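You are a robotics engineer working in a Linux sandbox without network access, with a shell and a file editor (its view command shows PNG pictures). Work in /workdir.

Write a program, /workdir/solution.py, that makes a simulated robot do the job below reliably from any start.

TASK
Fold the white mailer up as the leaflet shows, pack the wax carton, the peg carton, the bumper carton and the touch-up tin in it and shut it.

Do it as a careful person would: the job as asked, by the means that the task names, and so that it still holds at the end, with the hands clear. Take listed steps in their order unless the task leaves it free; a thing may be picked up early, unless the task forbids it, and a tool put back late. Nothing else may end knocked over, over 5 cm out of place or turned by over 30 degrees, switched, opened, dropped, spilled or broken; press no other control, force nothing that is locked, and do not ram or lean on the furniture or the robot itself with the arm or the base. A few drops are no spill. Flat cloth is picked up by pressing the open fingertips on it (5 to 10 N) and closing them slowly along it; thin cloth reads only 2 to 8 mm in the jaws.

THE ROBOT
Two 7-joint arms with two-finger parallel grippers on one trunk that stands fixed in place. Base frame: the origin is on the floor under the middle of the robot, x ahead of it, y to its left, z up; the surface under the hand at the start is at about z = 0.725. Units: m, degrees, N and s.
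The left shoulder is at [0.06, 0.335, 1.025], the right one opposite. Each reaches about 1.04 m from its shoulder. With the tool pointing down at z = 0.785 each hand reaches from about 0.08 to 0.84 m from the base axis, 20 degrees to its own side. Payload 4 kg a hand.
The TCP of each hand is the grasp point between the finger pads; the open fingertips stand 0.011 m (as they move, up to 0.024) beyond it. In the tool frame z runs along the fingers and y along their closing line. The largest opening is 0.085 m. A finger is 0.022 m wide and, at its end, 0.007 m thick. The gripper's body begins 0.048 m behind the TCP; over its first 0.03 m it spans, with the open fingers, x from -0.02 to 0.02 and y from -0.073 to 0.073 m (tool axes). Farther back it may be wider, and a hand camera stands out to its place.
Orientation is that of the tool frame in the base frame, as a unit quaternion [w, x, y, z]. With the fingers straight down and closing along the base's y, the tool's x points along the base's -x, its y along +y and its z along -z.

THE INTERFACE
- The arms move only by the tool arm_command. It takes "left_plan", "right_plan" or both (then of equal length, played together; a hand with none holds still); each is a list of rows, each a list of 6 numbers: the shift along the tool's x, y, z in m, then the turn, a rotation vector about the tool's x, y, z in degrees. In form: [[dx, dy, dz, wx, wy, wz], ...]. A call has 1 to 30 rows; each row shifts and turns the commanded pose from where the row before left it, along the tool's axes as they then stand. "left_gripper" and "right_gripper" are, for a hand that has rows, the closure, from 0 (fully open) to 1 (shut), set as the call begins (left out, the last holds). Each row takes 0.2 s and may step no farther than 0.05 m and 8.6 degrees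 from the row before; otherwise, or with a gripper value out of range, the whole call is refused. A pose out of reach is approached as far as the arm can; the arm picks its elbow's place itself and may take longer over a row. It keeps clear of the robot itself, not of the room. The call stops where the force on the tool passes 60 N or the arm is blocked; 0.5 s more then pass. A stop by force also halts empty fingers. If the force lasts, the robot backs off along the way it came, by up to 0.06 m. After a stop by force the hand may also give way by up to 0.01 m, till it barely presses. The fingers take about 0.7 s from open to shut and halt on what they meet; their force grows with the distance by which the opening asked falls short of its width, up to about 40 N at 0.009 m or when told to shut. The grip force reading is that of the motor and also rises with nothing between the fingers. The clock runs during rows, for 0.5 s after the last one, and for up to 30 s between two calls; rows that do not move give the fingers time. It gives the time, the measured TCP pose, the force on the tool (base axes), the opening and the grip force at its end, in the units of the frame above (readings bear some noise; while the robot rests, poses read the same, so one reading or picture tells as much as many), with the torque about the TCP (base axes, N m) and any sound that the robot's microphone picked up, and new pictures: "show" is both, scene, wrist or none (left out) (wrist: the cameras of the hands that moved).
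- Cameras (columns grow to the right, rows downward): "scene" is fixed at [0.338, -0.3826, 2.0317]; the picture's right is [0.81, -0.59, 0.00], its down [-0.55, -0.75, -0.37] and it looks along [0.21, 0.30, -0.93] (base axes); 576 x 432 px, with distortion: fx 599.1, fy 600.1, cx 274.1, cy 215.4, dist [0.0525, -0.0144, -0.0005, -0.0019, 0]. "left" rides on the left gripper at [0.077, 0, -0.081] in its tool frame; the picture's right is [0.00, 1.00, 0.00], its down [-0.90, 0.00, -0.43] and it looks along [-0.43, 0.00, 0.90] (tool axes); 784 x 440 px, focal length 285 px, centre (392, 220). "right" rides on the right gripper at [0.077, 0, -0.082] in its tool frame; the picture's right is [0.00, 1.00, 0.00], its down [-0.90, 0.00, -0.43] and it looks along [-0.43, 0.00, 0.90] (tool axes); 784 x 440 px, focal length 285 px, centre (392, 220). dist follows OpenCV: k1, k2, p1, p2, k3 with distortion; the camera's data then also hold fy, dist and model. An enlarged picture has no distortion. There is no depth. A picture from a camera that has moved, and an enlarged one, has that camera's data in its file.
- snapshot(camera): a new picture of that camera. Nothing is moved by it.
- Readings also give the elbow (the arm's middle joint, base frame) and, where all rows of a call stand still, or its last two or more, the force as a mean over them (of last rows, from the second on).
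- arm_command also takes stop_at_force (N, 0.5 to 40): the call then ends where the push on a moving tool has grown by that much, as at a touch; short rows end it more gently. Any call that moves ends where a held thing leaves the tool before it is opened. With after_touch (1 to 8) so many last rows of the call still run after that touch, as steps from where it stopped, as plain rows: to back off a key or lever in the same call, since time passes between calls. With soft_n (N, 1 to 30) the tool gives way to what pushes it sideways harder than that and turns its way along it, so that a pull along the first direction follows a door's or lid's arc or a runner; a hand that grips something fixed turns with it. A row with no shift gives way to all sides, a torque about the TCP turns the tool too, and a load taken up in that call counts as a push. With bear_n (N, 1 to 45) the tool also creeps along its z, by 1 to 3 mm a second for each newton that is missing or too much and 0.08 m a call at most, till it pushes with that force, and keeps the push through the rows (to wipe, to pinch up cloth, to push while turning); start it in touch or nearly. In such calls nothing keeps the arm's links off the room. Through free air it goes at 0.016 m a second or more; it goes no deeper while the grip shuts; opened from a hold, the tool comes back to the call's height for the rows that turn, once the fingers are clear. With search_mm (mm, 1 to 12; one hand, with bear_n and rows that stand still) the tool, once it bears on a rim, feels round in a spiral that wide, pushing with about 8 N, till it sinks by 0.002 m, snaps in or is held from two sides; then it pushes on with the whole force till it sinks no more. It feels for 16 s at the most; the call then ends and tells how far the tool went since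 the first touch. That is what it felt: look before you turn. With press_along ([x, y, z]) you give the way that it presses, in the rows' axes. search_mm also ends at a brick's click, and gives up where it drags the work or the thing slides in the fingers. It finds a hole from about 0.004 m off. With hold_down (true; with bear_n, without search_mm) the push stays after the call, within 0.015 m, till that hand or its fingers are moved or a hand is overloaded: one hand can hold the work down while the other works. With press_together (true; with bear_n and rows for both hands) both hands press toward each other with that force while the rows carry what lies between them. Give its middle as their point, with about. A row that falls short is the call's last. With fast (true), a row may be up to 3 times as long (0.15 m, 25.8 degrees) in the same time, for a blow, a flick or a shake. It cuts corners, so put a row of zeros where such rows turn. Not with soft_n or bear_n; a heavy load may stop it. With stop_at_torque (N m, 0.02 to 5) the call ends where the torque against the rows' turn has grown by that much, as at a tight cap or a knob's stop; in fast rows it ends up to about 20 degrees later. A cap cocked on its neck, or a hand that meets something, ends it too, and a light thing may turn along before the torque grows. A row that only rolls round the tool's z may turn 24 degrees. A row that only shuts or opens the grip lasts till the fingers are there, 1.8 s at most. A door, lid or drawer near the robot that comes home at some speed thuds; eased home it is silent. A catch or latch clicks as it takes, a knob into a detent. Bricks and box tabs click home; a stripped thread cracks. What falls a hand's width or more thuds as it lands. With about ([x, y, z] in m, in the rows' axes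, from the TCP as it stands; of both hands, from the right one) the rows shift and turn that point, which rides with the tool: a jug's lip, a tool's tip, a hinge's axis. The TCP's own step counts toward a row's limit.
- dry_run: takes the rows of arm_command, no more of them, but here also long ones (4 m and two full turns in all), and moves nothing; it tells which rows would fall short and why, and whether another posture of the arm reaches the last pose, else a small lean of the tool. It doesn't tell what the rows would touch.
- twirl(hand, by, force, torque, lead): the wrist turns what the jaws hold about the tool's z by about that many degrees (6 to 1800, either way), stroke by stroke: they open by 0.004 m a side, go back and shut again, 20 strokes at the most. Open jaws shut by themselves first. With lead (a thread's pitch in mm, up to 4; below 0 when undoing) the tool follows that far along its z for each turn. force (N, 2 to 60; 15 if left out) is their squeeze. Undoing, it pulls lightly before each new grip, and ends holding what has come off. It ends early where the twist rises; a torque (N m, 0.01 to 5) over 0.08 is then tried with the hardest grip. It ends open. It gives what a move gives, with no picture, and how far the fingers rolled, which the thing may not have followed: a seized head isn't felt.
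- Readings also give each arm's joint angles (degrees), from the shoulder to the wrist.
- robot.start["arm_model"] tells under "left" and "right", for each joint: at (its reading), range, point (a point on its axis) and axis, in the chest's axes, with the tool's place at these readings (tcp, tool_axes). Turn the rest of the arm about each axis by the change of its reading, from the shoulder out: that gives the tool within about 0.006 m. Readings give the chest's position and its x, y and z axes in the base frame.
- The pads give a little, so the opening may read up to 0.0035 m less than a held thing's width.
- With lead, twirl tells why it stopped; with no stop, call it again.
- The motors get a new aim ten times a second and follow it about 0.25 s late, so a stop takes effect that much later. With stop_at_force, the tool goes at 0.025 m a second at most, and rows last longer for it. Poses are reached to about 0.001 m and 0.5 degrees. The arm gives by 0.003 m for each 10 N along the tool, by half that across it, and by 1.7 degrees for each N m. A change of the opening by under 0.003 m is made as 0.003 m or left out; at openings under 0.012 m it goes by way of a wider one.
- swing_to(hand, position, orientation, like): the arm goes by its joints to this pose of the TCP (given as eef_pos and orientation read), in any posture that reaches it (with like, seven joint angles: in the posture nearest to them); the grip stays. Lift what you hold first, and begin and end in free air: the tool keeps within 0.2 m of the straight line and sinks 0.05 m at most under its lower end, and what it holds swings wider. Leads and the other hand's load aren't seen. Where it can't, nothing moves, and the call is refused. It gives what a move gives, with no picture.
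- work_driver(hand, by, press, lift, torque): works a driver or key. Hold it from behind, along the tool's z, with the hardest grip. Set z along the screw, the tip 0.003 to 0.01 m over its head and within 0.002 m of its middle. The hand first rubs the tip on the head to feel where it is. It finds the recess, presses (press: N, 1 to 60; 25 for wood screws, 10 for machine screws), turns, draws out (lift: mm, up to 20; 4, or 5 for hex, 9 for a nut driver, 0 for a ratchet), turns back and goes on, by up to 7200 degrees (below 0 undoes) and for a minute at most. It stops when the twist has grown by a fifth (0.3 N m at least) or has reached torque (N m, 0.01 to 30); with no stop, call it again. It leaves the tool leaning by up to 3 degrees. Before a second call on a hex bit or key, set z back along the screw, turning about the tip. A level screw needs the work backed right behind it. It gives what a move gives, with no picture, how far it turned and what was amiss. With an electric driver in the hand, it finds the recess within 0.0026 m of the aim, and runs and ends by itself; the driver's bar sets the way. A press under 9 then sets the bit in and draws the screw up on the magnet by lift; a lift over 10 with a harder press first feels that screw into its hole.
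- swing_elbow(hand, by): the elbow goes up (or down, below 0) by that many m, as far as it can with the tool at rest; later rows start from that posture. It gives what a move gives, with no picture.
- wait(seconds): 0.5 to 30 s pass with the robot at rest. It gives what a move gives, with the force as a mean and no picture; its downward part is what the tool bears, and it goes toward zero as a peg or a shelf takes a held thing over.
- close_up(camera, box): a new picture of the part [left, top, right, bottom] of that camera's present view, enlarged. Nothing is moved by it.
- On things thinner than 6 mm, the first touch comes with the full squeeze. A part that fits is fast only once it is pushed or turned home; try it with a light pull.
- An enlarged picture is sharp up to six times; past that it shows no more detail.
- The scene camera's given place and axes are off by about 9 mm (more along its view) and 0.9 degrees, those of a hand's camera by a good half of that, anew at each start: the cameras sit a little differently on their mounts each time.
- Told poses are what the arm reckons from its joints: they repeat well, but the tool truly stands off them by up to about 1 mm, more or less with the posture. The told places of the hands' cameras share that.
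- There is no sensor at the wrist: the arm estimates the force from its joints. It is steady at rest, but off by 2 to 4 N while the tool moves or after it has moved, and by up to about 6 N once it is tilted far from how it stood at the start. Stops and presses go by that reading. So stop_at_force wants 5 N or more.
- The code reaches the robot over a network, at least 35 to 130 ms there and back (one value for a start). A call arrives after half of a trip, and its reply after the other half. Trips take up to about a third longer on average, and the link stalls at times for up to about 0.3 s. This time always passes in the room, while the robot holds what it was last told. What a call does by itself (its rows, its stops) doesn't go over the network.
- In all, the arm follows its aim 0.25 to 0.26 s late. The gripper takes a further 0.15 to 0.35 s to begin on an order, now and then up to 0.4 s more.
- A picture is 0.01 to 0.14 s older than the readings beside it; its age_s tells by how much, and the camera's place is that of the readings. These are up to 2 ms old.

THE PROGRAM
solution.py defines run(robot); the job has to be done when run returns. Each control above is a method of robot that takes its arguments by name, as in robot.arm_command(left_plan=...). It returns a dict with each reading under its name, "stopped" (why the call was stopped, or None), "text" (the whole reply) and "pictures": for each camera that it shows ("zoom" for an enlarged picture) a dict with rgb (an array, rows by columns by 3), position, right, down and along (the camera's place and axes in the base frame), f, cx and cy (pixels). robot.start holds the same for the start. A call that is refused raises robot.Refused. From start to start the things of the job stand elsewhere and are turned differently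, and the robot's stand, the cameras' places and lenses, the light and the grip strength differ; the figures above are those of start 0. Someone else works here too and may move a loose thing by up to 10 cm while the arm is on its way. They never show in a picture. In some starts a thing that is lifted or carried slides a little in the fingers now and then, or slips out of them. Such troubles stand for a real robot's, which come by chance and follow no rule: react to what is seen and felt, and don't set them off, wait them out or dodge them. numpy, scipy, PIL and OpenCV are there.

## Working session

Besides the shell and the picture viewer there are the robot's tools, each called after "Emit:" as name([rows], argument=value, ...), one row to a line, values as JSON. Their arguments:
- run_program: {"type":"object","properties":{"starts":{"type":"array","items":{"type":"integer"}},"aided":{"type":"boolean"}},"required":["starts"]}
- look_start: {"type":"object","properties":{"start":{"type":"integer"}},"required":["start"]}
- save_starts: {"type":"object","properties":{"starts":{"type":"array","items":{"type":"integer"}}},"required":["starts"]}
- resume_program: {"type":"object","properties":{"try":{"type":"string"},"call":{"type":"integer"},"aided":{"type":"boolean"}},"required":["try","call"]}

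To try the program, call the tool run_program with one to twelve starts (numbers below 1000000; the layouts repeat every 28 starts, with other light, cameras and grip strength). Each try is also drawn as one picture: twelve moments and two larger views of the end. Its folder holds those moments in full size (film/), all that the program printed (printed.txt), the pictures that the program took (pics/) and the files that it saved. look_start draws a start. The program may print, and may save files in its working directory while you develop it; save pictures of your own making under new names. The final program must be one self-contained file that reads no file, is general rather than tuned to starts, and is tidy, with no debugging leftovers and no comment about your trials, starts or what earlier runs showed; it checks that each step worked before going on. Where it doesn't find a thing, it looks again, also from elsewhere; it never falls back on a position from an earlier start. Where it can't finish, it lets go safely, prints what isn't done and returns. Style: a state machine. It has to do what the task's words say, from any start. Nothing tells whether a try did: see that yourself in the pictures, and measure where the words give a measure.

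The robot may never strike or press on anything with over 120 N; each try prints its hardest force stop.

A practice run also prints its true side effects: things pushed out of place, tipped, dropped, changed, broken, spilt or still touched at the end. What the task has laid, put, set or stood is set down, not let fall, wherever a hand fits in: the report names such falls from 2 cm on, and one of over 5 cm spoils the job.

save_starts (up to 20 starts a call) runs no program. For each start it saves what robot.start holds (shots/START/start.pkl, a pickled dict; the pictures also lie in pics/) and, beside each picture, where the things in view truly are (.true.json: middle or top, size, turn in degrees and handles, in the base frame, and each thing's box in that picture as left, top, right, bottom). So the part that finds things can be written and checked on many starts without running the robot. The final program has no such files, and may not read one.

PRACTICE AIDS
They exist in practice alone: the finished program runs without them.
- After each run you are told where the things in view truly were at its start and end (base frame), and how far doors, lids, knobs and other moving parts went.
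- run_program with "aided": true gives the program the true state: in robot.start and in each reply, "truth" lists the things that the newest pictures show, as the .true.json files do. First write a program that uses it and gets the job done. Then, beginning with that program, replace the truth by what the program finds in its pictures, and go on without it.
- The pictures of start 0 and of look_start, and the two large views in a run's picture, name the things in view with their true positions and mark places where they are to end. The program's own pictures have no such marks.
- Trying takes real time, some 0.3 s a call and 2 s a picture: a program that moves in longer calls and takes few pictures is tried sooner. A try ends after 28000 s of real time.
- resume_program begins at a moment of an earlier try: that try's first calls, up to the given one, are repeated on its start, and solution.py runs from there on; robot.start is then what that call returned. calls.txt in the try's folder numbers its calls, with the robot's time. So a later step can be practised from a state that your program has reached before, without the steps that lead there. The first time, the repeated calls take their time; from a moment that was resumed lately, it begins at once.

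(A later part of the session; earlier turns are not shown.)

View /tmp/m0.png

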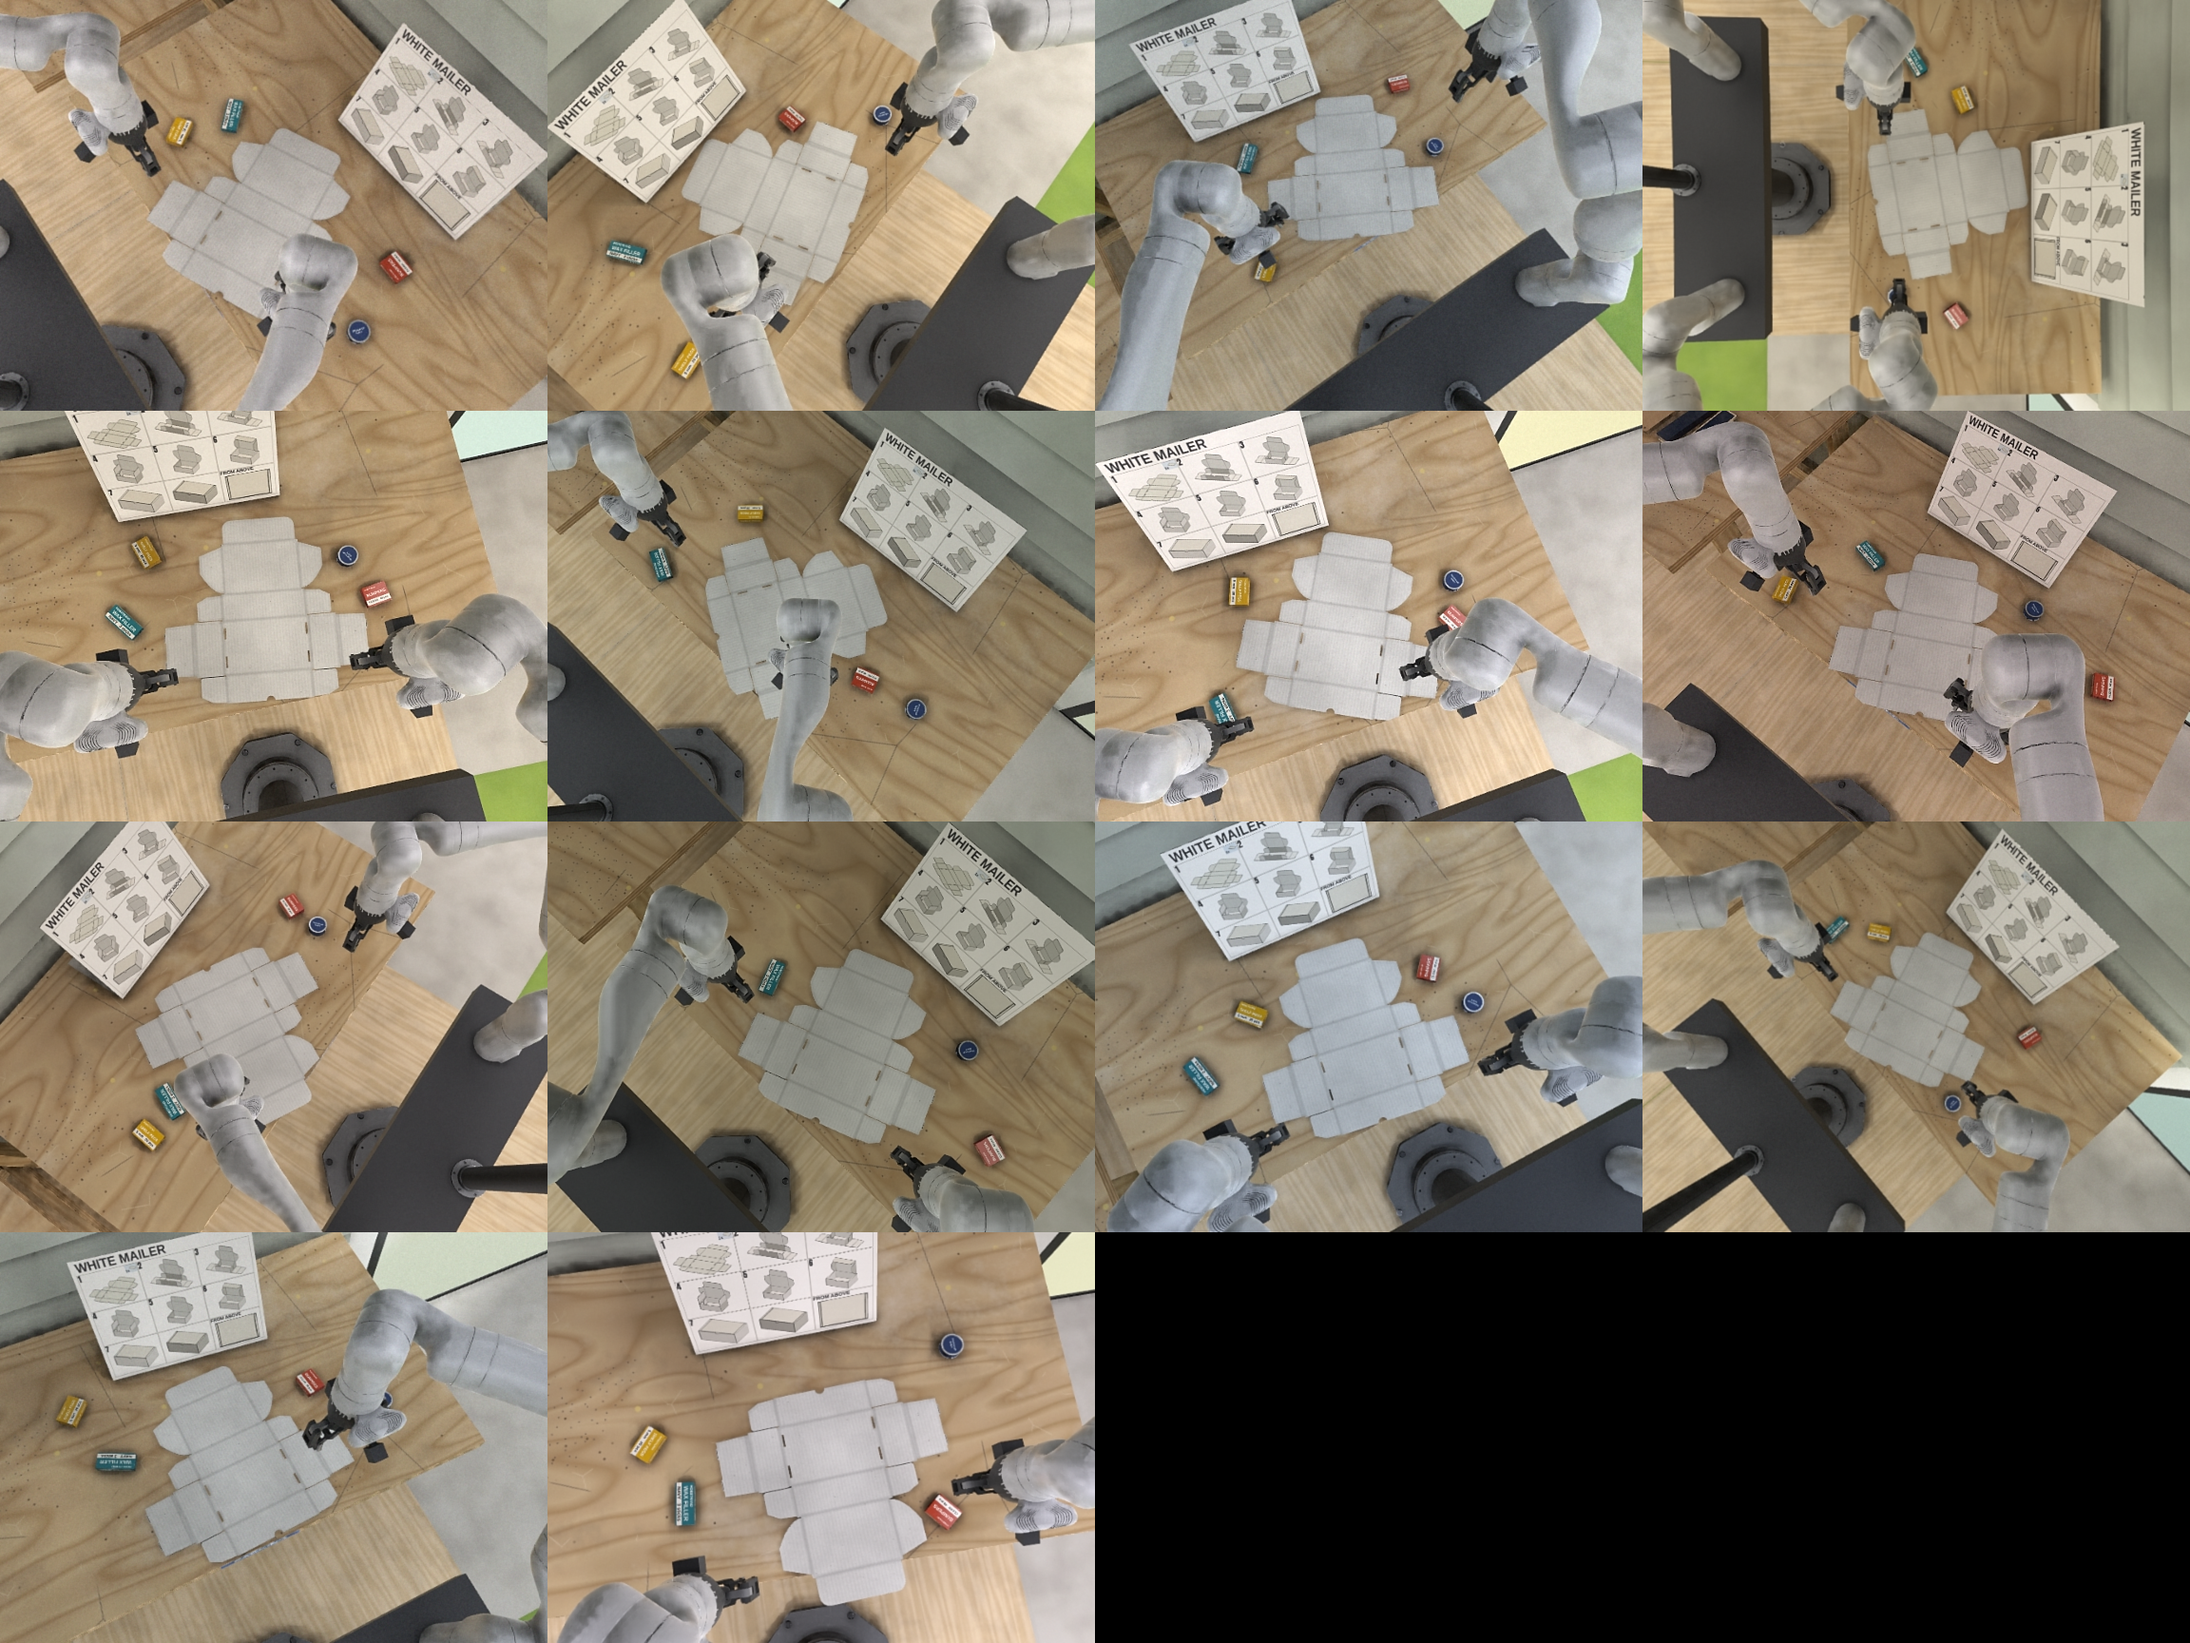

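View /tmp/m1.png

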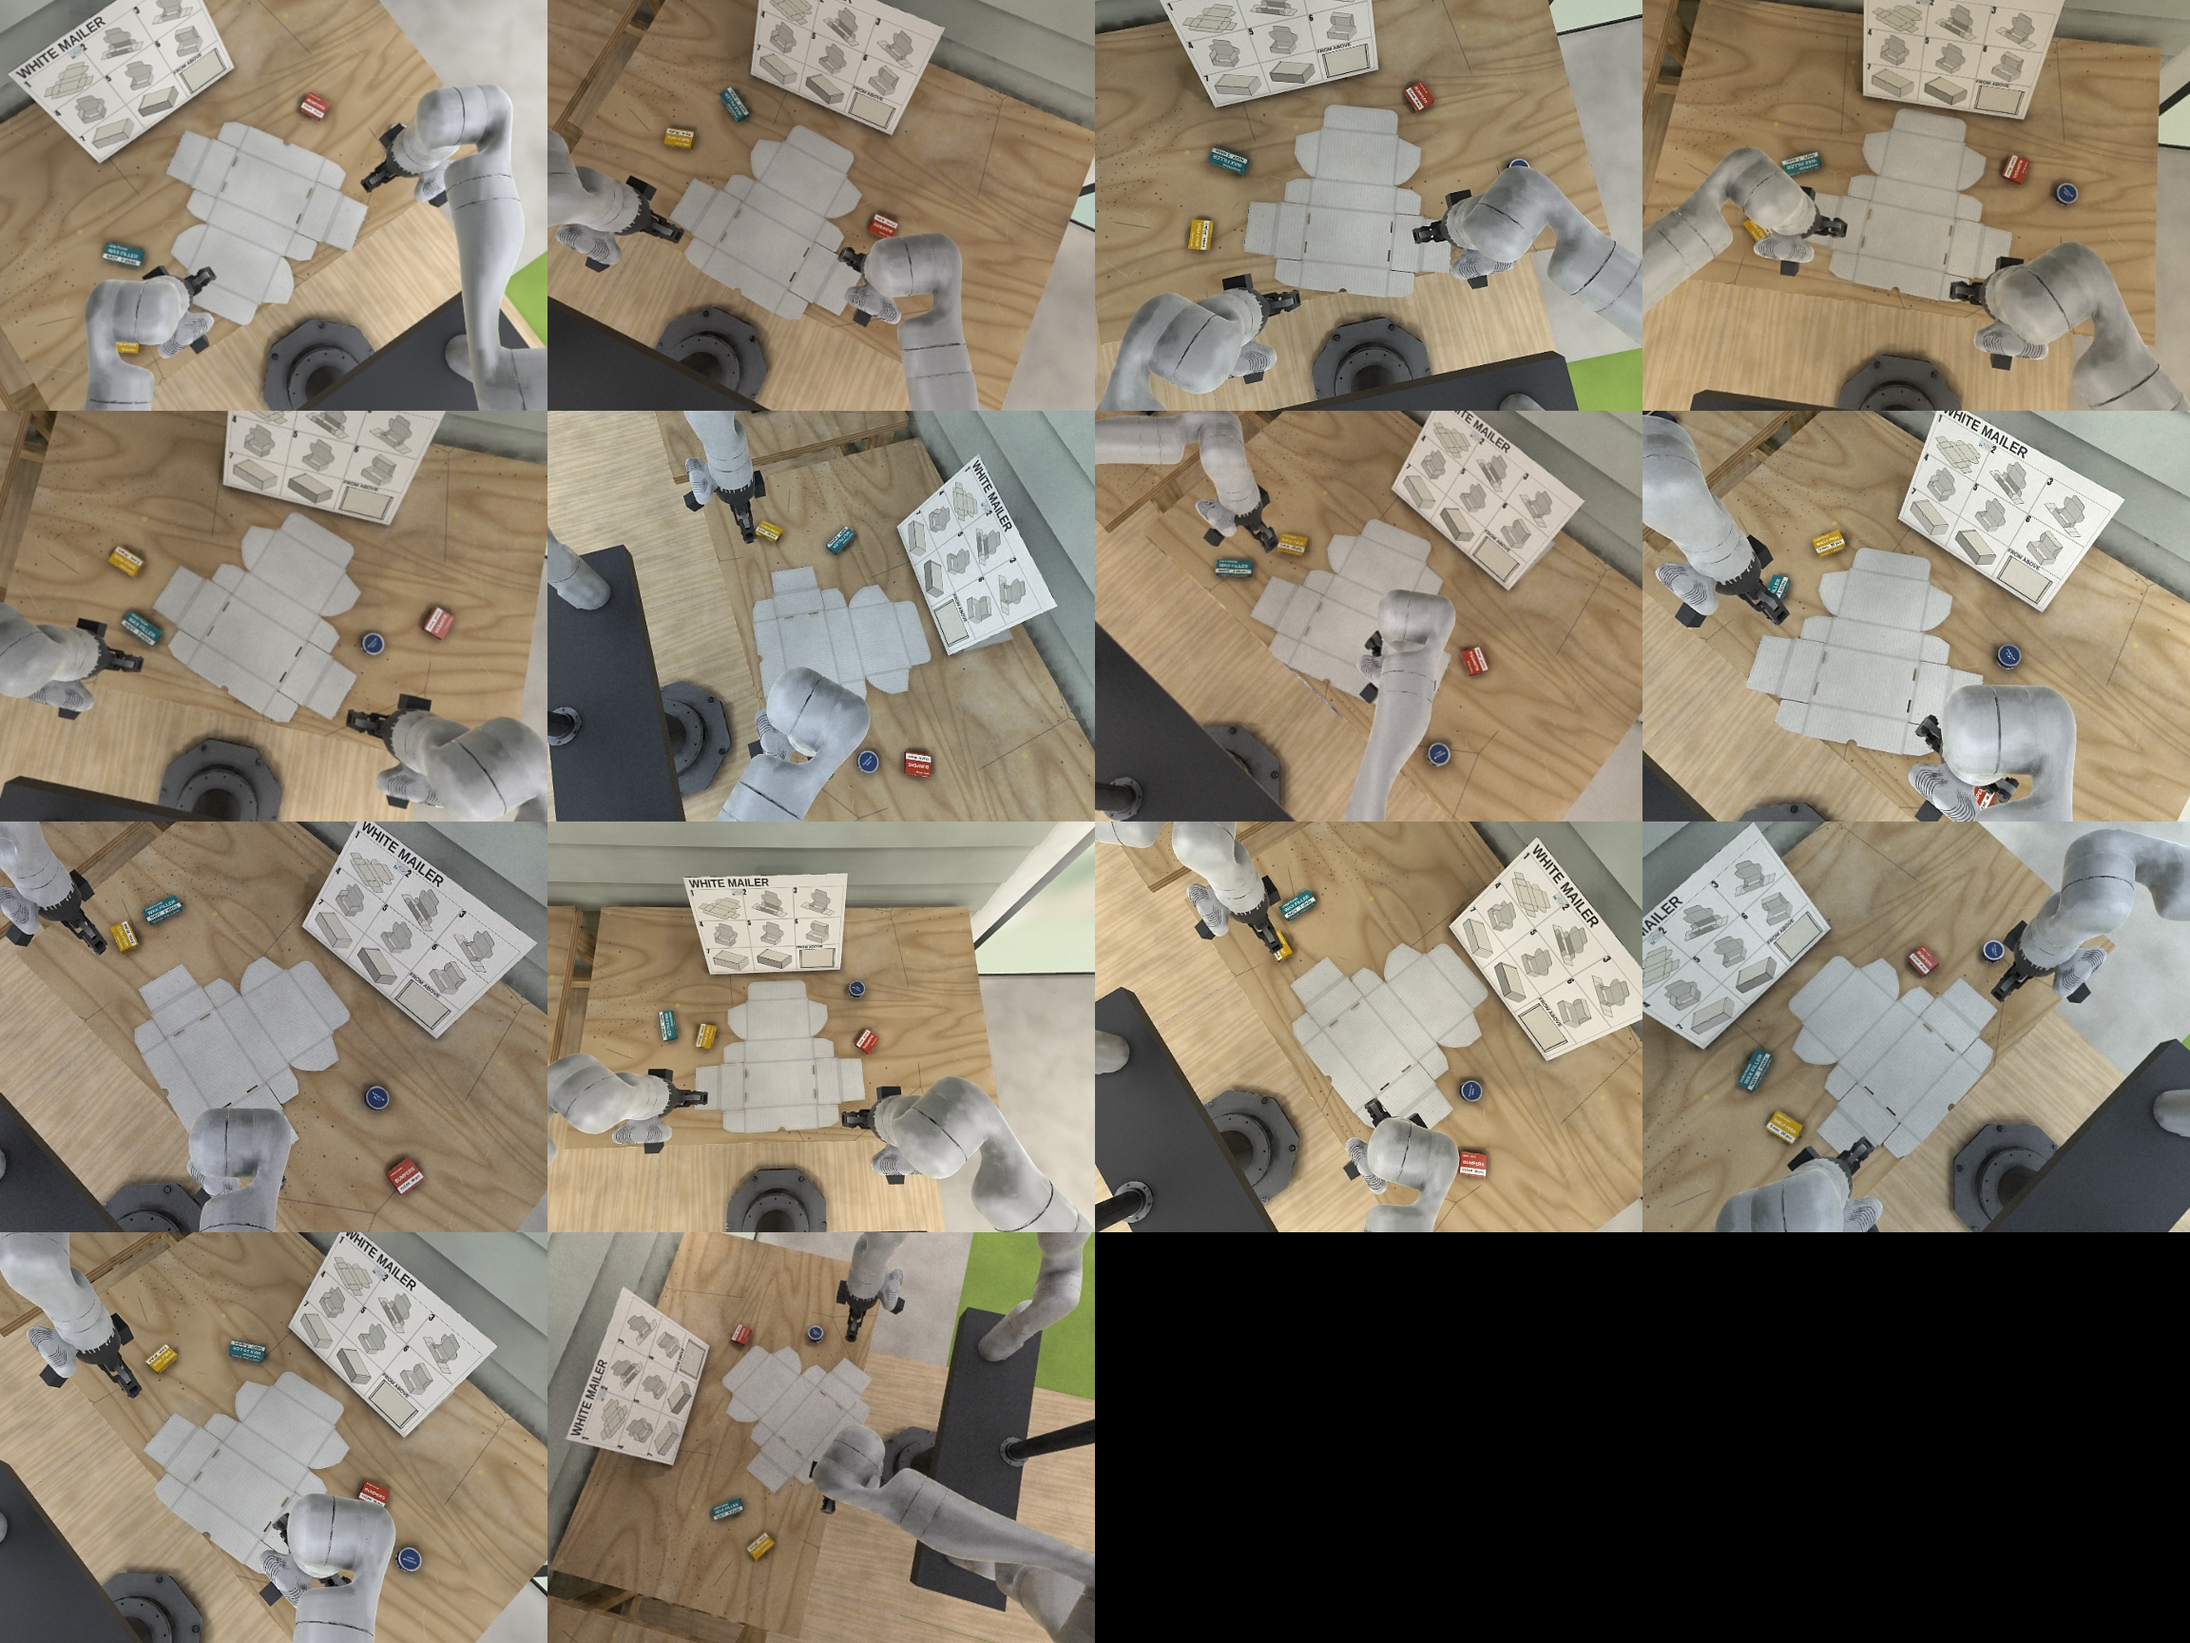

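```bash
cd /workdir; cat > solution.py <<'EOF'
import numpy as np, json
from PIL import Image
def run(robot):
    print(json.dumps(robot.start.get('truth'))[:200])
    print([m for m in dir(robot) if not m.startswith('_')])
    r=robot.close_up(camera='scene', box=[30,0,290,180])
    print(r['text'])
    for b in ([30,0,160,100],[130,0,270,100],[60,60,200,170],[150,50,300,160]):
        r=robot.close_up(camera='scene', box=b)
    r=robot.close_up(camera='scene', box=[130,120,400,330])
    print({k:(v if k!='rgb' else v.shape) for k,v in r['pictures']['zoom'].items()})
    print(json.dumps(r.get('truth')))
EOF
```

```text
(no output)
```

Emit:
run_program(starts=[6], aided=true)

```text
start 6: the program ran to its end; ended at 1 s after 6 calls; force stops 0; side effects: none; picture: runs/003_start6/film.png
truly, at the start (base frame, m): white mailer middle [0.586, -0.049, 0.726], turned -118.0 degrees; wax carton middle [0.549, 0.254, 0.733], turned 9.0 degrees; white mailer inside top [0.59, -0.05, 0.728], turned -118.0 degrees; peg carton middle [0.828, 0.137, 0.735], turned 161.0 degrees; bumper carton middle [0.584, -0.353, 0.734], turned -154.0 degrees; touch-up tin middle [0.678, -0.388, 0.737], turned -162.0 degrees; white mailer right wall top middle [0.503, -0.208, 0.726], turned to 0.0 degrees (shut 90.0, open 0.0); white mailer right inner wall middle [0.485, -0.24, 0.726], turned to 0.0 degrees (shut 90.0, open 0.0); white mailer right outer wall middle [0.52, -0.175, 0.726], turned to 0.0 degrees (shut 90.0, open 0.0); white mailer left front ear middle [0.562, 0.117, 0.726], turned to -0.0 degrees (shut 90.0, open 0.0); white mailer right back ear middle [0.611, -0.214, 0.726], turned to 0.0 degrees (shut 90.0, open 0.0); white mailer right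 front ear middle [0.436, -0.122, 0.726], turned to -0.0 degrees (shut 90.0, open 0.0); white mailer left wall top middle [0.67, 0.111, 0.726], turned to 0.0 degrees (shut 90.0, open 0.0); white mailer left inner wall middle [0.687, 0.143, 0.726], turned to 0.0 degrees (shut 90.0, open 0.0); white mailer left outer wall middle [0.653, 0.077, 0.726], turned to 0.0 degrees (shut 90.0, open 0.0); white mailer front wall middle [0.498, -0.002, 0.726], turned to 0.0 degrees (shut 90.0, open 0.0)
truly, at the end (base frame, m): white mailer middle [0.586, -0.049, 0.726], turned -118.0 degrees; wax carton middle [0.549, 0.254, 0.733], turned 9.0 degrees; white mailer inside top [0.59, -0.05, 0.728], turned -118.0 degrees; peg carton middle [0.828, 0.137, 0.735], turned 161.0 degrees; bumper carton middle [0.584, -0.353, 0.734], turned -154.0 degrees; touch-up tin middle [0.678, -0.388, 0.737], turned -162.0 degrees; white mailer right wall top middle [0.503, -0.208, 0.726], turned to 0.0 degrees (shut 90.0, open 0.0); white mailer right inner wall middle [0.485, -0.24, 0.726], turned to 0.0 degrees (shut 90.0, open 0.0); white mailer right outer wall middle [0.52, -0.175, 0.726], turned to 0.0 degrees (shut 90.0, open 0.0); white mailer left front ear middle [0.562, 0.117, 0.726], turned to -0.0 degrees (shut 90.0, open 0.0); white mailer right back ear middle [0.611, -0.214, 0.726], turned to 0.0 degrees (shut 90.0, open 0.0); white mailer right front ear middle [0.436, -0.122, 0.726], turned to -0.0 degrees (shut 90.0, open 0.0); white mailer left wall top middle [0.67, 0.111, 0.726], turned to 0.0 degrees (shut 90.0, open 0.0); white mailer left inner wall middle [0.687, 0.143, 0.726], turned to 0.0 degrees (shut 90.0, open 0.0); white mailer left outer wall middle [0.653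, 0.077, 0.726], turned to 0.0 degrees (shut 90.0, open 0.0); white mailer front wall middle [0.498, -0.002, 0.726], turned to 0.0 degrees (shut 90.0, open 0.0)
truly, parts that move: white mailer right wall top turns from 90 (shut) to 0 (open) degrees: 0 at the start, 0 to 0 on the way, 0 at the end; white mailer right inner wall turns from 90 (shut) to 0 (open) degrees: 0 at the start, 0 to 0 on the way, 0 at the end; white mailer right outer wall turns from 90 (shut) to 0 (open) degrees: 0 at the start, 0 to 0 on the way, 0 at the end; white mailer left front ear turns from 90 (shut) to 0 (open) degrees: -0 at the start, -0 to -0 on the way, -0 at the end; white mailer right back ear turns from 90 (shut) to 0 (open) degrees: 0 at the start, 0 to 0 on the way, 0 at the end; white mailer right front ear turns from 90 (shut) to 0 (open) degrees: -0 at the start, -0 to -0 on the way, -0 at the end; white mailer left wall top turns from 90 (shut) to 0 (open) degrees: 0 at the start, 0 to 0 on the way, 0 at the end; white mailer left inner wall turns from 90 (shut) to 0 (open) degrees: 0 at the start, 0 to 0 on the way, 0 at the end
ntre": [0.828, 0.137, 0.735], "size": [0.07, 0.045, 0.02], "yaw": 161.0, "tilt": 0, "foot_top_z": [0.725, 0.745]}, {"name": "bumper carton", "centre": [0.584, -0.353, 0.734], "size": [0.06, 0.05, 0.018], "yaw": -154.0, "tilt": 0, "foot_top_z": [0.725, 0.743]}, {"name": "touch-up tin", "centre": [0.678, -0.388, 0.737], "size": [0.05, 0.05, 0.025], "yaw": -162.0, "tilt": 0, "foot_top_z": [0.725, 0.75]}, {"name": "white mailer right wall top", "centre": [0.503, -0.208, 0.726], "moves": "turns", "axis": [-0.88, 0.47, 0.0], "pivot": [0.504, -0.205, 0.726], "now": 0.0, "shut_open": [90.0, 0.0]}, {"name": "white mailer right inner wall", "centre": [0.485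, -0.24, 0.726], "handles": [[0.473, -0.263, 0.726]], "moves": "turns", "axis": [-0.88, 0.47, 0.0], "pivot": [0.501, -0.211, 0.726], "now": 0.0, "shut_open": [90.0, 0.0]}, {"name": "white mailer right outer wall", "centre": [0.52, -0.175, 0.726], "moves": "turns", "axis": [-0.88, 0.47, 0.0], "pivot": [0.536, -0.144, 0.726], "now": 0.0, "shut_open": [90.0, 0.0]}, {"name": "white mailer left front ear", "centre": [0.562, 0.117, 0.726], "handles": [[0.577, 0.137, 0.726]], "moves": "turns", "axis": [0.88, -0.47, 0.0], "pivot": [0.546, 0.091, 0.726], "now": -0.0, "shut_open": [90.0, 0.0]}, {"name": "white mailer right back ear", "centre": [0.611, -0.214, 0.726], "handles": [[0.596, -0.234, 0.726]], "moves": "turns", "axis": [-0.88, 0.47, 0.0], "pivot": [0.627, -0.189, 0.726], "now": 0.0, "shut_open": [90.0, 0.0]}, {"name": "white mailer right front ear", "centre": [0.436, -0.122, 0.726], "handles": [[0.428, -0.145, 0.726]], "moves": "turns", "axis": [-0.88, 0.47, 0.0], "pivot": [0.448, -0.094, 0.726], "now": -0.0, "shut_open": [90.0, 0.0]}, {"name": "white mailer left wall top", "centre": [0.67, 0.111, 0.726], "moves": "turns", "axis": [0.88, -0.47, 0.0], "pivot": [0.669, 0.107, 0.726], "now": 0.0, "shut_open": [90.0, 0.0]}, {"name": "white mailer left inner wall", "centre": [0.687, 0.143, 0.726], "handles": [[0.699, 0.166, 0.726]], "moves": "turns", "axis": [0.88, -0.47, 0.0], "pivot": [0.672, 0.113, 0.726], "now": 0.0, "shut_open": [90.0, 0.0]}, {"name": "white mailer left outer wall", "centre": [0.653, 0.077, 0.726], "moves": "turns", "axis": [0.88, -0.47, 0.0], "pivot": [0.637, 0.047, 0.726], "now": 0.0, "shut_open": [90.0, 0.0]}, {"name": "white mailer front wall", "centre": [0.498, -0.002, 0.726], "moves": "turns", "axis": [0.47, 0.88, 0.0], "pivot": [0.528, -0.018, 0.726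], "now": 0.0, "shut_open": [90.0, 0.0]}]
```

```bash
cd /workdir; ls -R runs/003_start6; cat runs/003_start6/calls.txt; head -c 2500 runs/003_start6/printed.txt; python3 -c "
from PIL import Image
import glob
for f in sorted(glob.glob('runs/003_start6/pics/*.png')): print(f, Image.open(f).size)"
```

```text
runs/003_start6:
calls.txt
film
film.png
pics
printed.txt
solution.py

runs/003_start6/film:
00_0s.png
01_0s.png
02_0s.png
03_0s.png
04_0s.png
05_0s.png
06_1s.png
07_1s.png
08_1s.png
09_1s.png
10_1s.png
11_1s.png

runs/003_start6/pics:
000_left.json
000_left.png
000_right.json
000_right.png
000_scene.json
000_scene.png
001_zoom.json
001_zoom.png
002_zoom.json
002_zoom.png
003_zoom.json
003_zoom.png
004_zoom.json
004_zoom.png
005_zoom.json
005_zoom.png
006_zoom.json
006_zoom.png
1 0.1 s close_up
2 0.2 s close_up
3 0.3 s close_up
4 0.4 s close_up
5 0.5 s close_up
6 0.6 s close_up
[{"name": "white mailer", "centre": [0.586, -0.049, 0.726], "size": [0.216, 0.133, 0.003], "yaw": -118.0, "tilt": 0, "foot_top_z": [0.725, 0.728]}, {"name": "wax carton", "centre": [0.549, 0.254, 0.73
['Refused', 'start']
2.25 times; it has an f, cx and cy of its own
{'position': array([ 0.4997, -0.0603,  1.7669]), 'right': array([-0.3314, -0.9435,  0.    ]), 'down': array([-0.9287,  0.3262, -0.1762]), 'along': array([ 0.1662, -0.0584, -0.9844]), 'f': 893.4, 'cx': 306.1, 'cy': 197.7, 'age_s': 0.125, 'rgb': (435, 576, 3)}
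[{"name": "white mailer", "centre": [0.586, -0.049, 0.726], "size": [0.216, 0.133, 0.003], "yaw": -118.0, "tilt": 0, "foot_top_z": [0.725, 0.728]}, {"name": "wax carton", "centre": [0.549, 0.254, 0.733], "size": [0.09, 0.04, 0.017], "yaw": 9.0, "tilt": 0, "foot_top_z": [0.725, 0.742]}, {"name": "white mailer inside", "top": [0.59, -0.05, 0.728], "size": [0.172, 0.106], "yaw": -118.0}, {"name": "peg carton", "centre": [0.828, 0.137, 0.735], "size": [0.07, 0.045, 0.02], "yaw": 161.0, "tilt": 0, "foot_top_z": [0.725, 0.745]}, {"name": "bumper carton", "centre": [0.584, -0.353, 0.734], "size": [0.06, 0.05, 0.018], "yaw": -154.0, "tilt": 0, "foot_top_z": [0.725, 0.743]}, {"name": "touch-up tin", "centre": [0.678, -0.388, 0.737], "size": [0.05, 0.05, 0.025], "yaw": -162.0, "tilt": 0, "foot_top_z": [0.725, 0.75]}, {"name": "white mailer right wall top", "centre": [0.503, -0.208, 0.726], "moves": "turns", "axis": [-0.88, 0.47, 0.0], "pivot": [0.504, -0.205, 0.726], "now": 0.0, "shut_open": [90.0, 0.0]}, {"name": "white mailer right inner wall", "centre": [0.485, -0.24, 0.726], "handles": [[0.473, -0.263, 0.726]], "moves": "turns", "axis": [-0.88, 0.47, 0.0], "pivot": [0.501, -0.211, 0.726], "now": 0.0, "shut_open": [90.0, 0.0]}, {"name": "white mailer right outer wall", "centre": [0.52, -0.175, 0.726], "moves": "turns", "axis": [-0.88, 0.47, 0.0], "pivot": [0.536, -0.144, 0.726], "now": 0.0, "shut_open": [90.0, 0.0]}, {"name": "white mailer left front ear", "centre": [0.562, 0.117, 0.726], "handles": [[0.577, 0.137, 0.726]], "moves": "turns", "axis": [0.88, -0.47, 0.0], "pivot": [0.546, 0.091, 0.726], "now": -0.0, "shut_open": [90.0, 0.0]}, {"name": "white mailer right back ear", "centre": [0.611, -0.214, 0.726], "handles": [[0.596, -0.234, 0.726]], "moves": "turns", "axis": [-0.88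, 0.47, 0.0], "pivot": [0.627, -0.189, 0.726], "now": 0.0, "shut_open": [90.0, 0.0]}, {"name": "white mailer right front ear", "centre": [0.436, -0.122, 0.726], "handlesruns/003_start6/pics/000_left.png (784, 440)
runs/003_start6/pics/000_right.png (784, 440)
runs/003_start6/pics/000_scene.png (576, 432)
runs/003_start6/pics/001_zoom.png (576, 435)
runs/003_start6/pics/002_zoom.png (576, 435)
runs/003_start6/pics/003_zoom.png (576, 435)
runs/003_start6/pics/004_zoom.png (576, 435)
runs/003_start6/pics/005_zoom.png (576, 435)
runs/003_start6/pics/006_zoom.png (576, 435)
```

```bash
cd /workdir; python3 -c "
from PIL import Image
W=Image.new('RGB',(576*3,435*2))
for i in range(6): W.paste(Image.open(f'runs/003_start6/pics/00{i+1}_zoom.png'),((i%3)*576,(i//3)*435))
W.save('/tmp/a.png')"
```

```text
(no output)
```

View /tmp/a.png

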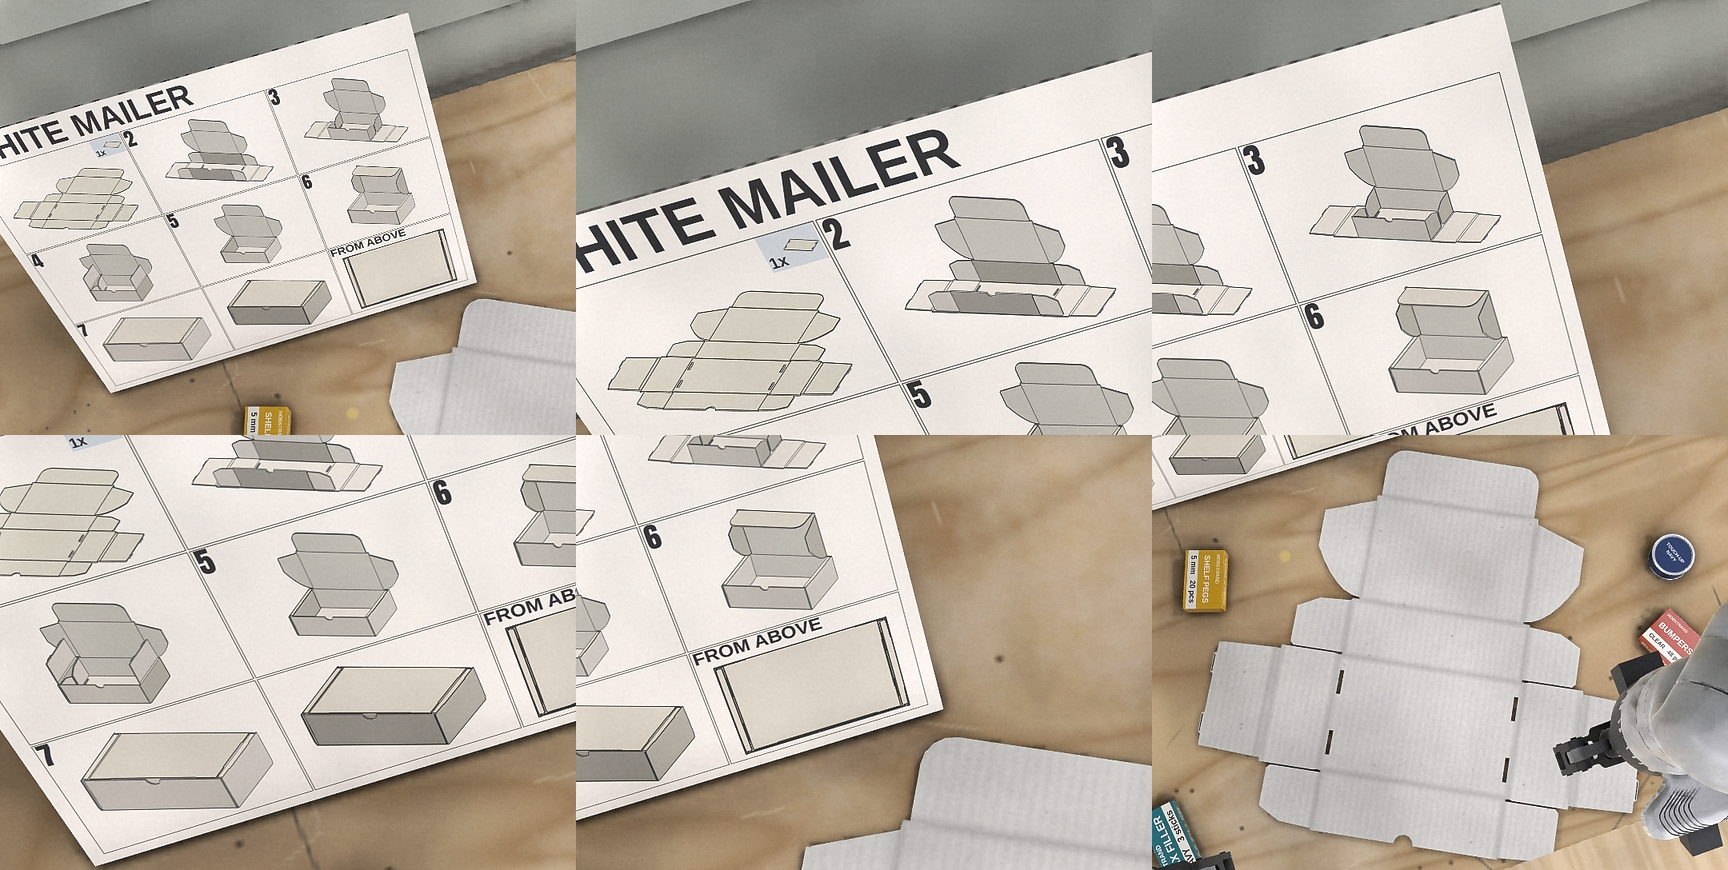

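```bash
mkdir -p /workdir/dev && cd /workdir/dev && cat > lib0.py <<'EOF'
import json, time, math
import numpy as np, cv2
from scipy.spatial.transform import Rotation as Rot
np.set_printoptions(precision=4, suppress=True, linewidth=160)
HANDS=('left','right')
def unit(v):
    v=np.asarray(v,float); return v/np.linalg.norm(v)
def rot(axis,deg): return Rot.from_rotvec(unit(axis)*math.radians(deg)).as_matrix()
def pose(p,R):
    T=np.eye(4); T[:3,:3]=R; T[:3,3]=p; return T
def frame(z,y):
    z=unit(z); y=np.asarray(y,float); y=unit(y-z*(y@z)); return np.column_stack([np.cross(y,z),y,z])
def frame_zx(z,x):
    z=unit(z); x=np.asarray(x,float); x=unit(x-z*(x@z)); return np.column_stack([x,np.cross(z,x),z])
def q2R(q): return Rot.from_quat([q[1],q[2],q[3],q[0]]).as_matrix()
def R2q(R):
    q=Rot.from_matrix(R).as_quat(); return [float(q[3]),float(q[0]),float(q[1]),float(q[2])]
def row(A,B):
    d=A[:3,:3].T@(B[:3,3]-A[:3,3]); w=np.degrees(Rot.from_matrix(A[:3,:3].T@B[:3,:3]).as_rotvec())
    return [float(v) for v in (*d,*w)]
def blend(A,B,s):
    w=Rot.from_matrix(A[:3,:3].T@B[:3,:3]).as_rotvec()
    return pose(A[:3,3]+(B[:3,3]-A[:3,3])*s, A[:3,:3]@Rot.from_rotvec(w*s).as_matrix())
def nsteps(A,B,step,turn):
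    r=row(A,B); return max(1,math.ceil(np.linalg.norm(r[:3])/step-1e-6),math.ceil(np.linalg.norm(r[3:])/turn-1e-6))
class Bot:
    def __init__(s,robot):
        s.r=robot; s.last=robot.start; s.truth=robot.start.get('truth')
        s.cmd={h:s.meas(h) for h in HANDS}
    def meas(s,h): return pose(s.last[h+'_eef_pos'],q2R(s.last[h+'_orientation']))
    def took(s,r):
        if 'left_eef_pos' in r: s.last=r
        if r.get('truth'): s.truth=r['truth']
        return r
    def move(s,left=None,right=None,step=0.04,turn=8,grip=None,show=None,hold=0,**kw):
        way={h:([w] if isinstance(w,np.ndarray) and w.ndim==2 else list(w)) for h,w in (('left',left),('right',right)) if w is not None}
        n=max(len(w) for w in way.values())
        pts={h:[] for h in way}; cur={h:s.cmd[h] for h in way}
        for i in range(n):
            tg={h:w[min(i,len(w)-1)] for h,w in way.items()}
            k=max(nsteps(cur[h],tg[h],step,turn) for h in way)
            for h in way:
                pts[h]+=[blend(cur[h],tg[h],(j+1)/k) for j in range(k)]; cur[h]=tg[h]
        for h in way: pts[h]+=[pts[h][-1]]*hold
        N=len(next(iter(pts.values())))
        for i in range(0,N,30):
            a=dict(kw)
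            for h in way:
                seq=[s.cmd[h]]+pts[h][i:i+30]
                a[h+'_plan']=[row(x,y) for x,y in zip(seq,seq[1:])]
                if grip and h in grip and i==0: a[h+'_gripper']=grip[h]
            if show and i+30>=N: a['show']=show
            r=s.took(s.r.arm_command(**a))
            for h in way: s.cmd[h]=pts[h][min(i+29,N-1)]
            if r['stopped']:
                print('  stopped:',r['stopped'])
                for h in way: s.cmd[h]=s.meas(h)
                break
        return r
    def err(s,h): return np.array(row(s.cmd[h],s.meas(h)))
    def thing(s,n):
        for t in s.truth or []:
            if t['name']==n: return t
    def angles(s):
        return {t['name'].replace('white mailer ',''):t['now'] for t in s.truth or [] if 'now' in t}
def project(pic,P):
    d=np.asarray(P,float)-pic['position']; x=d@pic['right']/(d@pic['along']); y=d@pic['down']/(d@pic['along'])
    if 'dist' in pic:
        k1,k2,p1,p2,k3=pic['dist']; r2=x*x+y*y; g=1+k1*r2+k2*r2**2+k3*r2**3
        x,y=x*g+2*p1*x*y+p2*(r2+2*x*x), y*g+p1*(r2+2*y*y)+2*p2*x*y
    return np.stack([pic['cx']+pic['f']*x,pic['cy']+pic.get('fy',pic['f'])*y],-1)
DOWN=frame([0,0,-1],[0,1,0])
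EOF
cat > e1.py <<'EOF'
def run(robot):
    import pickle
    b=Bot(robot)
    m=b.thing('white mailer'); c=np.array(m['centre']); M=pose(c*[1,1,0]+[0,0,.725],rot([0,0,1],m['yaw']))
    t0=time.time()
    r=b.move(left=pose([.45,.50,1.0],DOWN),right=pose([.45,-.50,1.0],DOWN))
    print(time.time()-t0,r['text']); print(b.err('left'),b.err('right'))
    sc=robot.start['pictures']['scene']
    out=[]
    for X,Y,w in [(0,.1,.3),(-.17,-.07,.1),(-.17,.07,.1),(.17,-.07,.1),(.17,.07,.1),(-.1,.25,.11),(.1,.25,.11),(0,-.07,.1),(0,.1,.1)]:
        u=project(sc,(M@[X,Y,0,1])[:3]); k=w*sc['f']/1.05
        box=[max(0,u[0]-k*1.33),max(0,u[1]-k),min(576,u[0]+k*1.33),min(432,u[1]+k)]
        r=robot.close_up(camera='scene',box=[int(v) for v in box]); out.append(r['pictures']['zoom'])
    pickle.dump((M,out),open('blank.pkl','wb'))
    # look at the right gripper with the left camera
    r=b.move(left=pose([.5,.12,.95],frame_zx([0,-1,-.47],[0,0,1])),right=pose([.5,-.12,.93],rot([0,0,1],90)@DOWN),show='both')
    print(r['text']); print(b.err('left'),b.err('right'))
    r=b.move(right=b.cmd['right'],grip={'right':1},hold=5,show='both'); print(r['text'])
    robot.snapshot(camera='left')
    robot.close_up(camera='left',box=[250,20,540,260])
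    r=b.move(right=b.cmd['right'],grip={'right':0},hold=5); 
    robot.close_up(camera='left',box=[250,20,540,260])
    r=b.move(right=pose([.5,-.12,.93],DOWN),grip={'right':1},hold=5); 
    robot.snapshot(camera='left')
    robot.close_up(camera='left',box=[250,20,540,260])
EOF
cat > mk.sh <<'EOF'
#!/bin/bash
cd /workdir/dev; cat "$@" > ../solution.py; python3 -m py_compile ../solution.py && echo built
EOF
chmod +x mk.sh; ./mk.sh lib0.py e1.py
```

```text
built
```

Emit:
run_program(starts=[23], aided=true)

```text
start 23: the program ran to its end; ended at 19 s after 19 calls; force stops 0; side effects: none; picture: runs/004_start23/film.png
truly, at the start (base frame, m): white mailer middle [0.572, -0.053, 0.726], turned -88.0 degrees; wax carton middle [0.752, 0.289, 0.733], turned -166.0 degrees; white mailer inside top [0.576, -0.053, 0.728], turned -88.0 degrees; peg carton middle [0.716, 0.172, 0.735], turned 169.0 degrees; bumper carton middle [0.694, -0.319, 0.734], turned 143.0 degrees; touch-up tin middle [0.863, -0.296, 0.737], turned 59.0 degrees; white mailer left inner wall middle [0.563, 0.164, 0.726], turned to 0.0 degrees (shut 90.0, open 0.0); white mailer left wall top middle [0.565, 0.127, 0.726], turned to 0.0 degrees (shut 90.0, open 0.0); white mailer left outer wall middle [0.566, 0.089, 0.726], turned to 0.0 degrees (shut 90.0, open 0.0); white mailer left front ear middle [0.467, 0.078, 0.726], turned to -0.0 degrees (shut 90.0, open 0.0); white mailer left back ear middle [0.665, 0.086, 0.726], turned to 0.0 degrees (shut 90.0, open 0.0); white mailer front wall middle [0.471, -0.057, 0.726], turned to 0.0 degrees (shut 90.0, open 0.0); white mailer right front ear middle [0.478, -0.192, 0.726], turned to -0.0 degrees (shut 90.0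, open 0.0); white mailer right inner wall middle [0.58, -0.269, 0.726], turned to 0.0 degrees (shut 90.0, open 0.0); white mailer right wall top middle [0.579, -0.233, 0.726], turned to 0.0 degrees (shut 90.0, open 0.0); white mailer right outer wall middle [0.577, -0.195, 0.726], turned to 0.0 degrees (shut 90.0, open 0.0)
truly, at the end (base frame, m): white mailer middle [0.572, -0.053, 0.726], turned -88.0 degrees; wax carton middle [0.752, 0.289, 0.733], turned -166.0 degrees; white mailer inside top [0.576, -0.053, 0.728], turned -88.0 degrees; peg carton middle [0.716, 0.172, 0.735], turned 169.0 degrees; bumper carton middle [0.694, -0.319, 0.734], turned 143.0 degrees; touch-up tin middle [0.863, -0.296, 0.737], turned 59.0 degrees; white mailer right front ear middle [0.478, -0.192, 0.726], turned to -0.0 degrees (shut 90.0, open 0.0); white mailer right outer wall middle [0.577, -0.195, 0.726], turned to 0.0 degrees (shut 90.0, open 0.0); white mailer left inner wall middle [0.563, 0.164, 0.726], turned to 0.0 degrees (shut 90.0, open 0.0); white mailer right wall top middle [0.579, -0.233, 0.726], turned to 0.0 degrees (shut 90.0, open 0.0); white mailer left wall top middle [0.565, 0.127, 0.726], turned to 0.0 degrees (shut 90.0, open 0.0); white mailer left front ear middle [0.467, 0.078, 0.726], turned to -0.0 degrees (shut 90.0, open 0.0); white mailer front wall middle [0.471, -0.057, 0.726], turned to 0.0 degrees (shut 90.0, open 0.0); white mailer left outer wall middle [0.566, 0.089, 0.726], turned to 0.0 degrees (shut 90.0, open 0.0); white mailer right inner wall middle [0.58, -0.269, 0.726], turned to 0.0 degrees (shut 90.0, open 0.0); white mailer right back ear middle [0.676, -0.184, 0.726], turned to 0.0 degrees (shut 90.0, open 0.0)
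truly, parts that move: white mailer left inner wall turns from 90 (shut) to 0 (open) degrees: 0 at the start, 0 to 0 on the way, 0 at the end; white mailer left wall top turns from 90 (shut) to 0 (open) degrees: 0 at the start, 0 to 0 on the way, 0 at the end; white mailer left outer wall turns from 90 (shut) to 0 (open) degrees: 0 at the start, 0 to 0 on the way, 0 at the end; white mailer left front ear turns from 90 (shut) to 0 (open) degrees: -0 at the start, -0 to -0 on the way, -0 at the end; white mailer left back ear turns from 90 (shut) to 0 (open) degrees: 0 at the start, 0 to 0 on the way, 0 at the end; white mailer front wall turns from 90 (shut) to 0 (open) degrees: 0 at the start, 0 to 0 on the way, 0 at the end; white mailer right front ear turns from 90 (shut) to 0 (open) degrees: -0 at the start, -0 to -0 on the way, -0 at the end; white mailer right inner wall turns from 90 (shut) to 0 (open) degrees: 0 at the start, 0 to 0 on the way, 0 at the end
t_torque: [-0.4, -0.11, -0.02]
right_grip_width: 0.0851
right_finger_force: 0.0
right_joint angles: [-68.5, 41.4, -80.8, 91.5, 41.2, 82.7, 164.4]
right_elbow: [0.15, -0.589, 1.3441]
left joints allow a turn about the tool's z of: [30.0, -360.0]
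right joints allow a turn about the tool's z of: [360.0, -30.0]
chest position: [0.0002, -0.0001, 1.0249]
chest axes: [[1.0, 0.0, 0.0], [0.0, 1.0, 0.0], [0.0, 0.0, 1.0]]
[-0.0003 -0.0008 -0.0002  0.      0.      0.    ] [-0.0002  0.0004  0.0005 -0.     -0.1146 -0.1146]
t: 8.5
left_eef_pos: [0.4969, 0.1473, 0.9534]
left_orientation: [-0.359, -0.567, 0.648, -0.36]
left_ft_force: [1.3, 0.9, 1.6]
left_wrist_torque: [0.16, 0.07, 0.03]
left_grip_width: 0.0851
left_finger_force: 0.1
left_joint angles: [-44.8, 56.0, -58.4, 100.7, -21.3, 49.3, 112.8]
left_elbow: [0.2988, 0.5789, 1.265]
right_eef_pos: [0.492, -0.1694, 0.9389]
right_orientation: [0.001, -0.63, 0.777, 0.0]
right_ft_force: [-1.5, -0.9, 1.7]
right_wrist_torque: [0.09, -0.22, 0.1]
right_grip_width: 0.0851
right_finger_force: 0.2
right_joint angles: [-13.9, 80.8, -118.2, 91.7, 78.8, 117.4, 175.2]
right_elbow: [0.4589, -0.4443, 1.098]
right hand out of reach, approached as far as the arm can: row 13 (row 13: joint 6, 7 at its end (1 is at the shoulder); short by 0.023 m and 6.0 degrees)
left joints allow a turn about the tool's z of: [140.0, -320.0]
right joints allow a turn about the tool's z of: [360.0, 0.0]
chest position: [0.0002, -0.0001, 1.0249]
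chest axes: [[1.0, 0.0, 0.0], [0.0, 1.0, 0.0], [0.0, 0.0, 1.0]]
[-0.0085  0.0031 -0.0262 -3.4523 -3.591   5.5885] [ 0.0494  0.008  -0.0089  0.0811 -0.0811 11.929 ]
t: 11.4
left_eef_pos: [0.4969, 0.1472, 0.9534]
left_orientation: [-0.36, -0.566, 0.649, -0.359]
left_ft_force: [1.3, 0.9, 1.6]
left_mean force: [1.26, 0.88, 1.62]
left_wrist_torque: [0.16, 0.07, 0.02]
left_grip_width: 0.0851
left_finger_force: 0.1
left_joint angles: [-44.8, 56.0, -58.4, 100.7, -21.3, 49.3, 112.8]
left_elbow: [0.2988, 0.5789, 1.265]
right_eef_pos: [0.492, -0.1694, 0.939]
right_orientation: [0.001, -0.63, 0.777, 0.0]
right_ft_force: [-1.6, -0.8, 1.6]
right_mean force: [-1.67, -0.98, 1.56]
right_wrist_torque: [0.06, -0.23, 0.09]
right_grip_width: 0.0
right_finger_force: 22.5
right_joint angles: [-13.9, 80.7, -118.2, 91.7, 78.8, 117.4, 175.2]
right_elbow: [0.4589, -0.4443, 1.098]
right joints allow a turn about the tool's z of: [360.0, 0.0]
chest position: [0.0002, -0.0001, 1.0249]
chest axes: [[1.0, 0.0, 0.0], [0.0, 1.0, 0.0], [0.0, 0.0, 1.0]]
```

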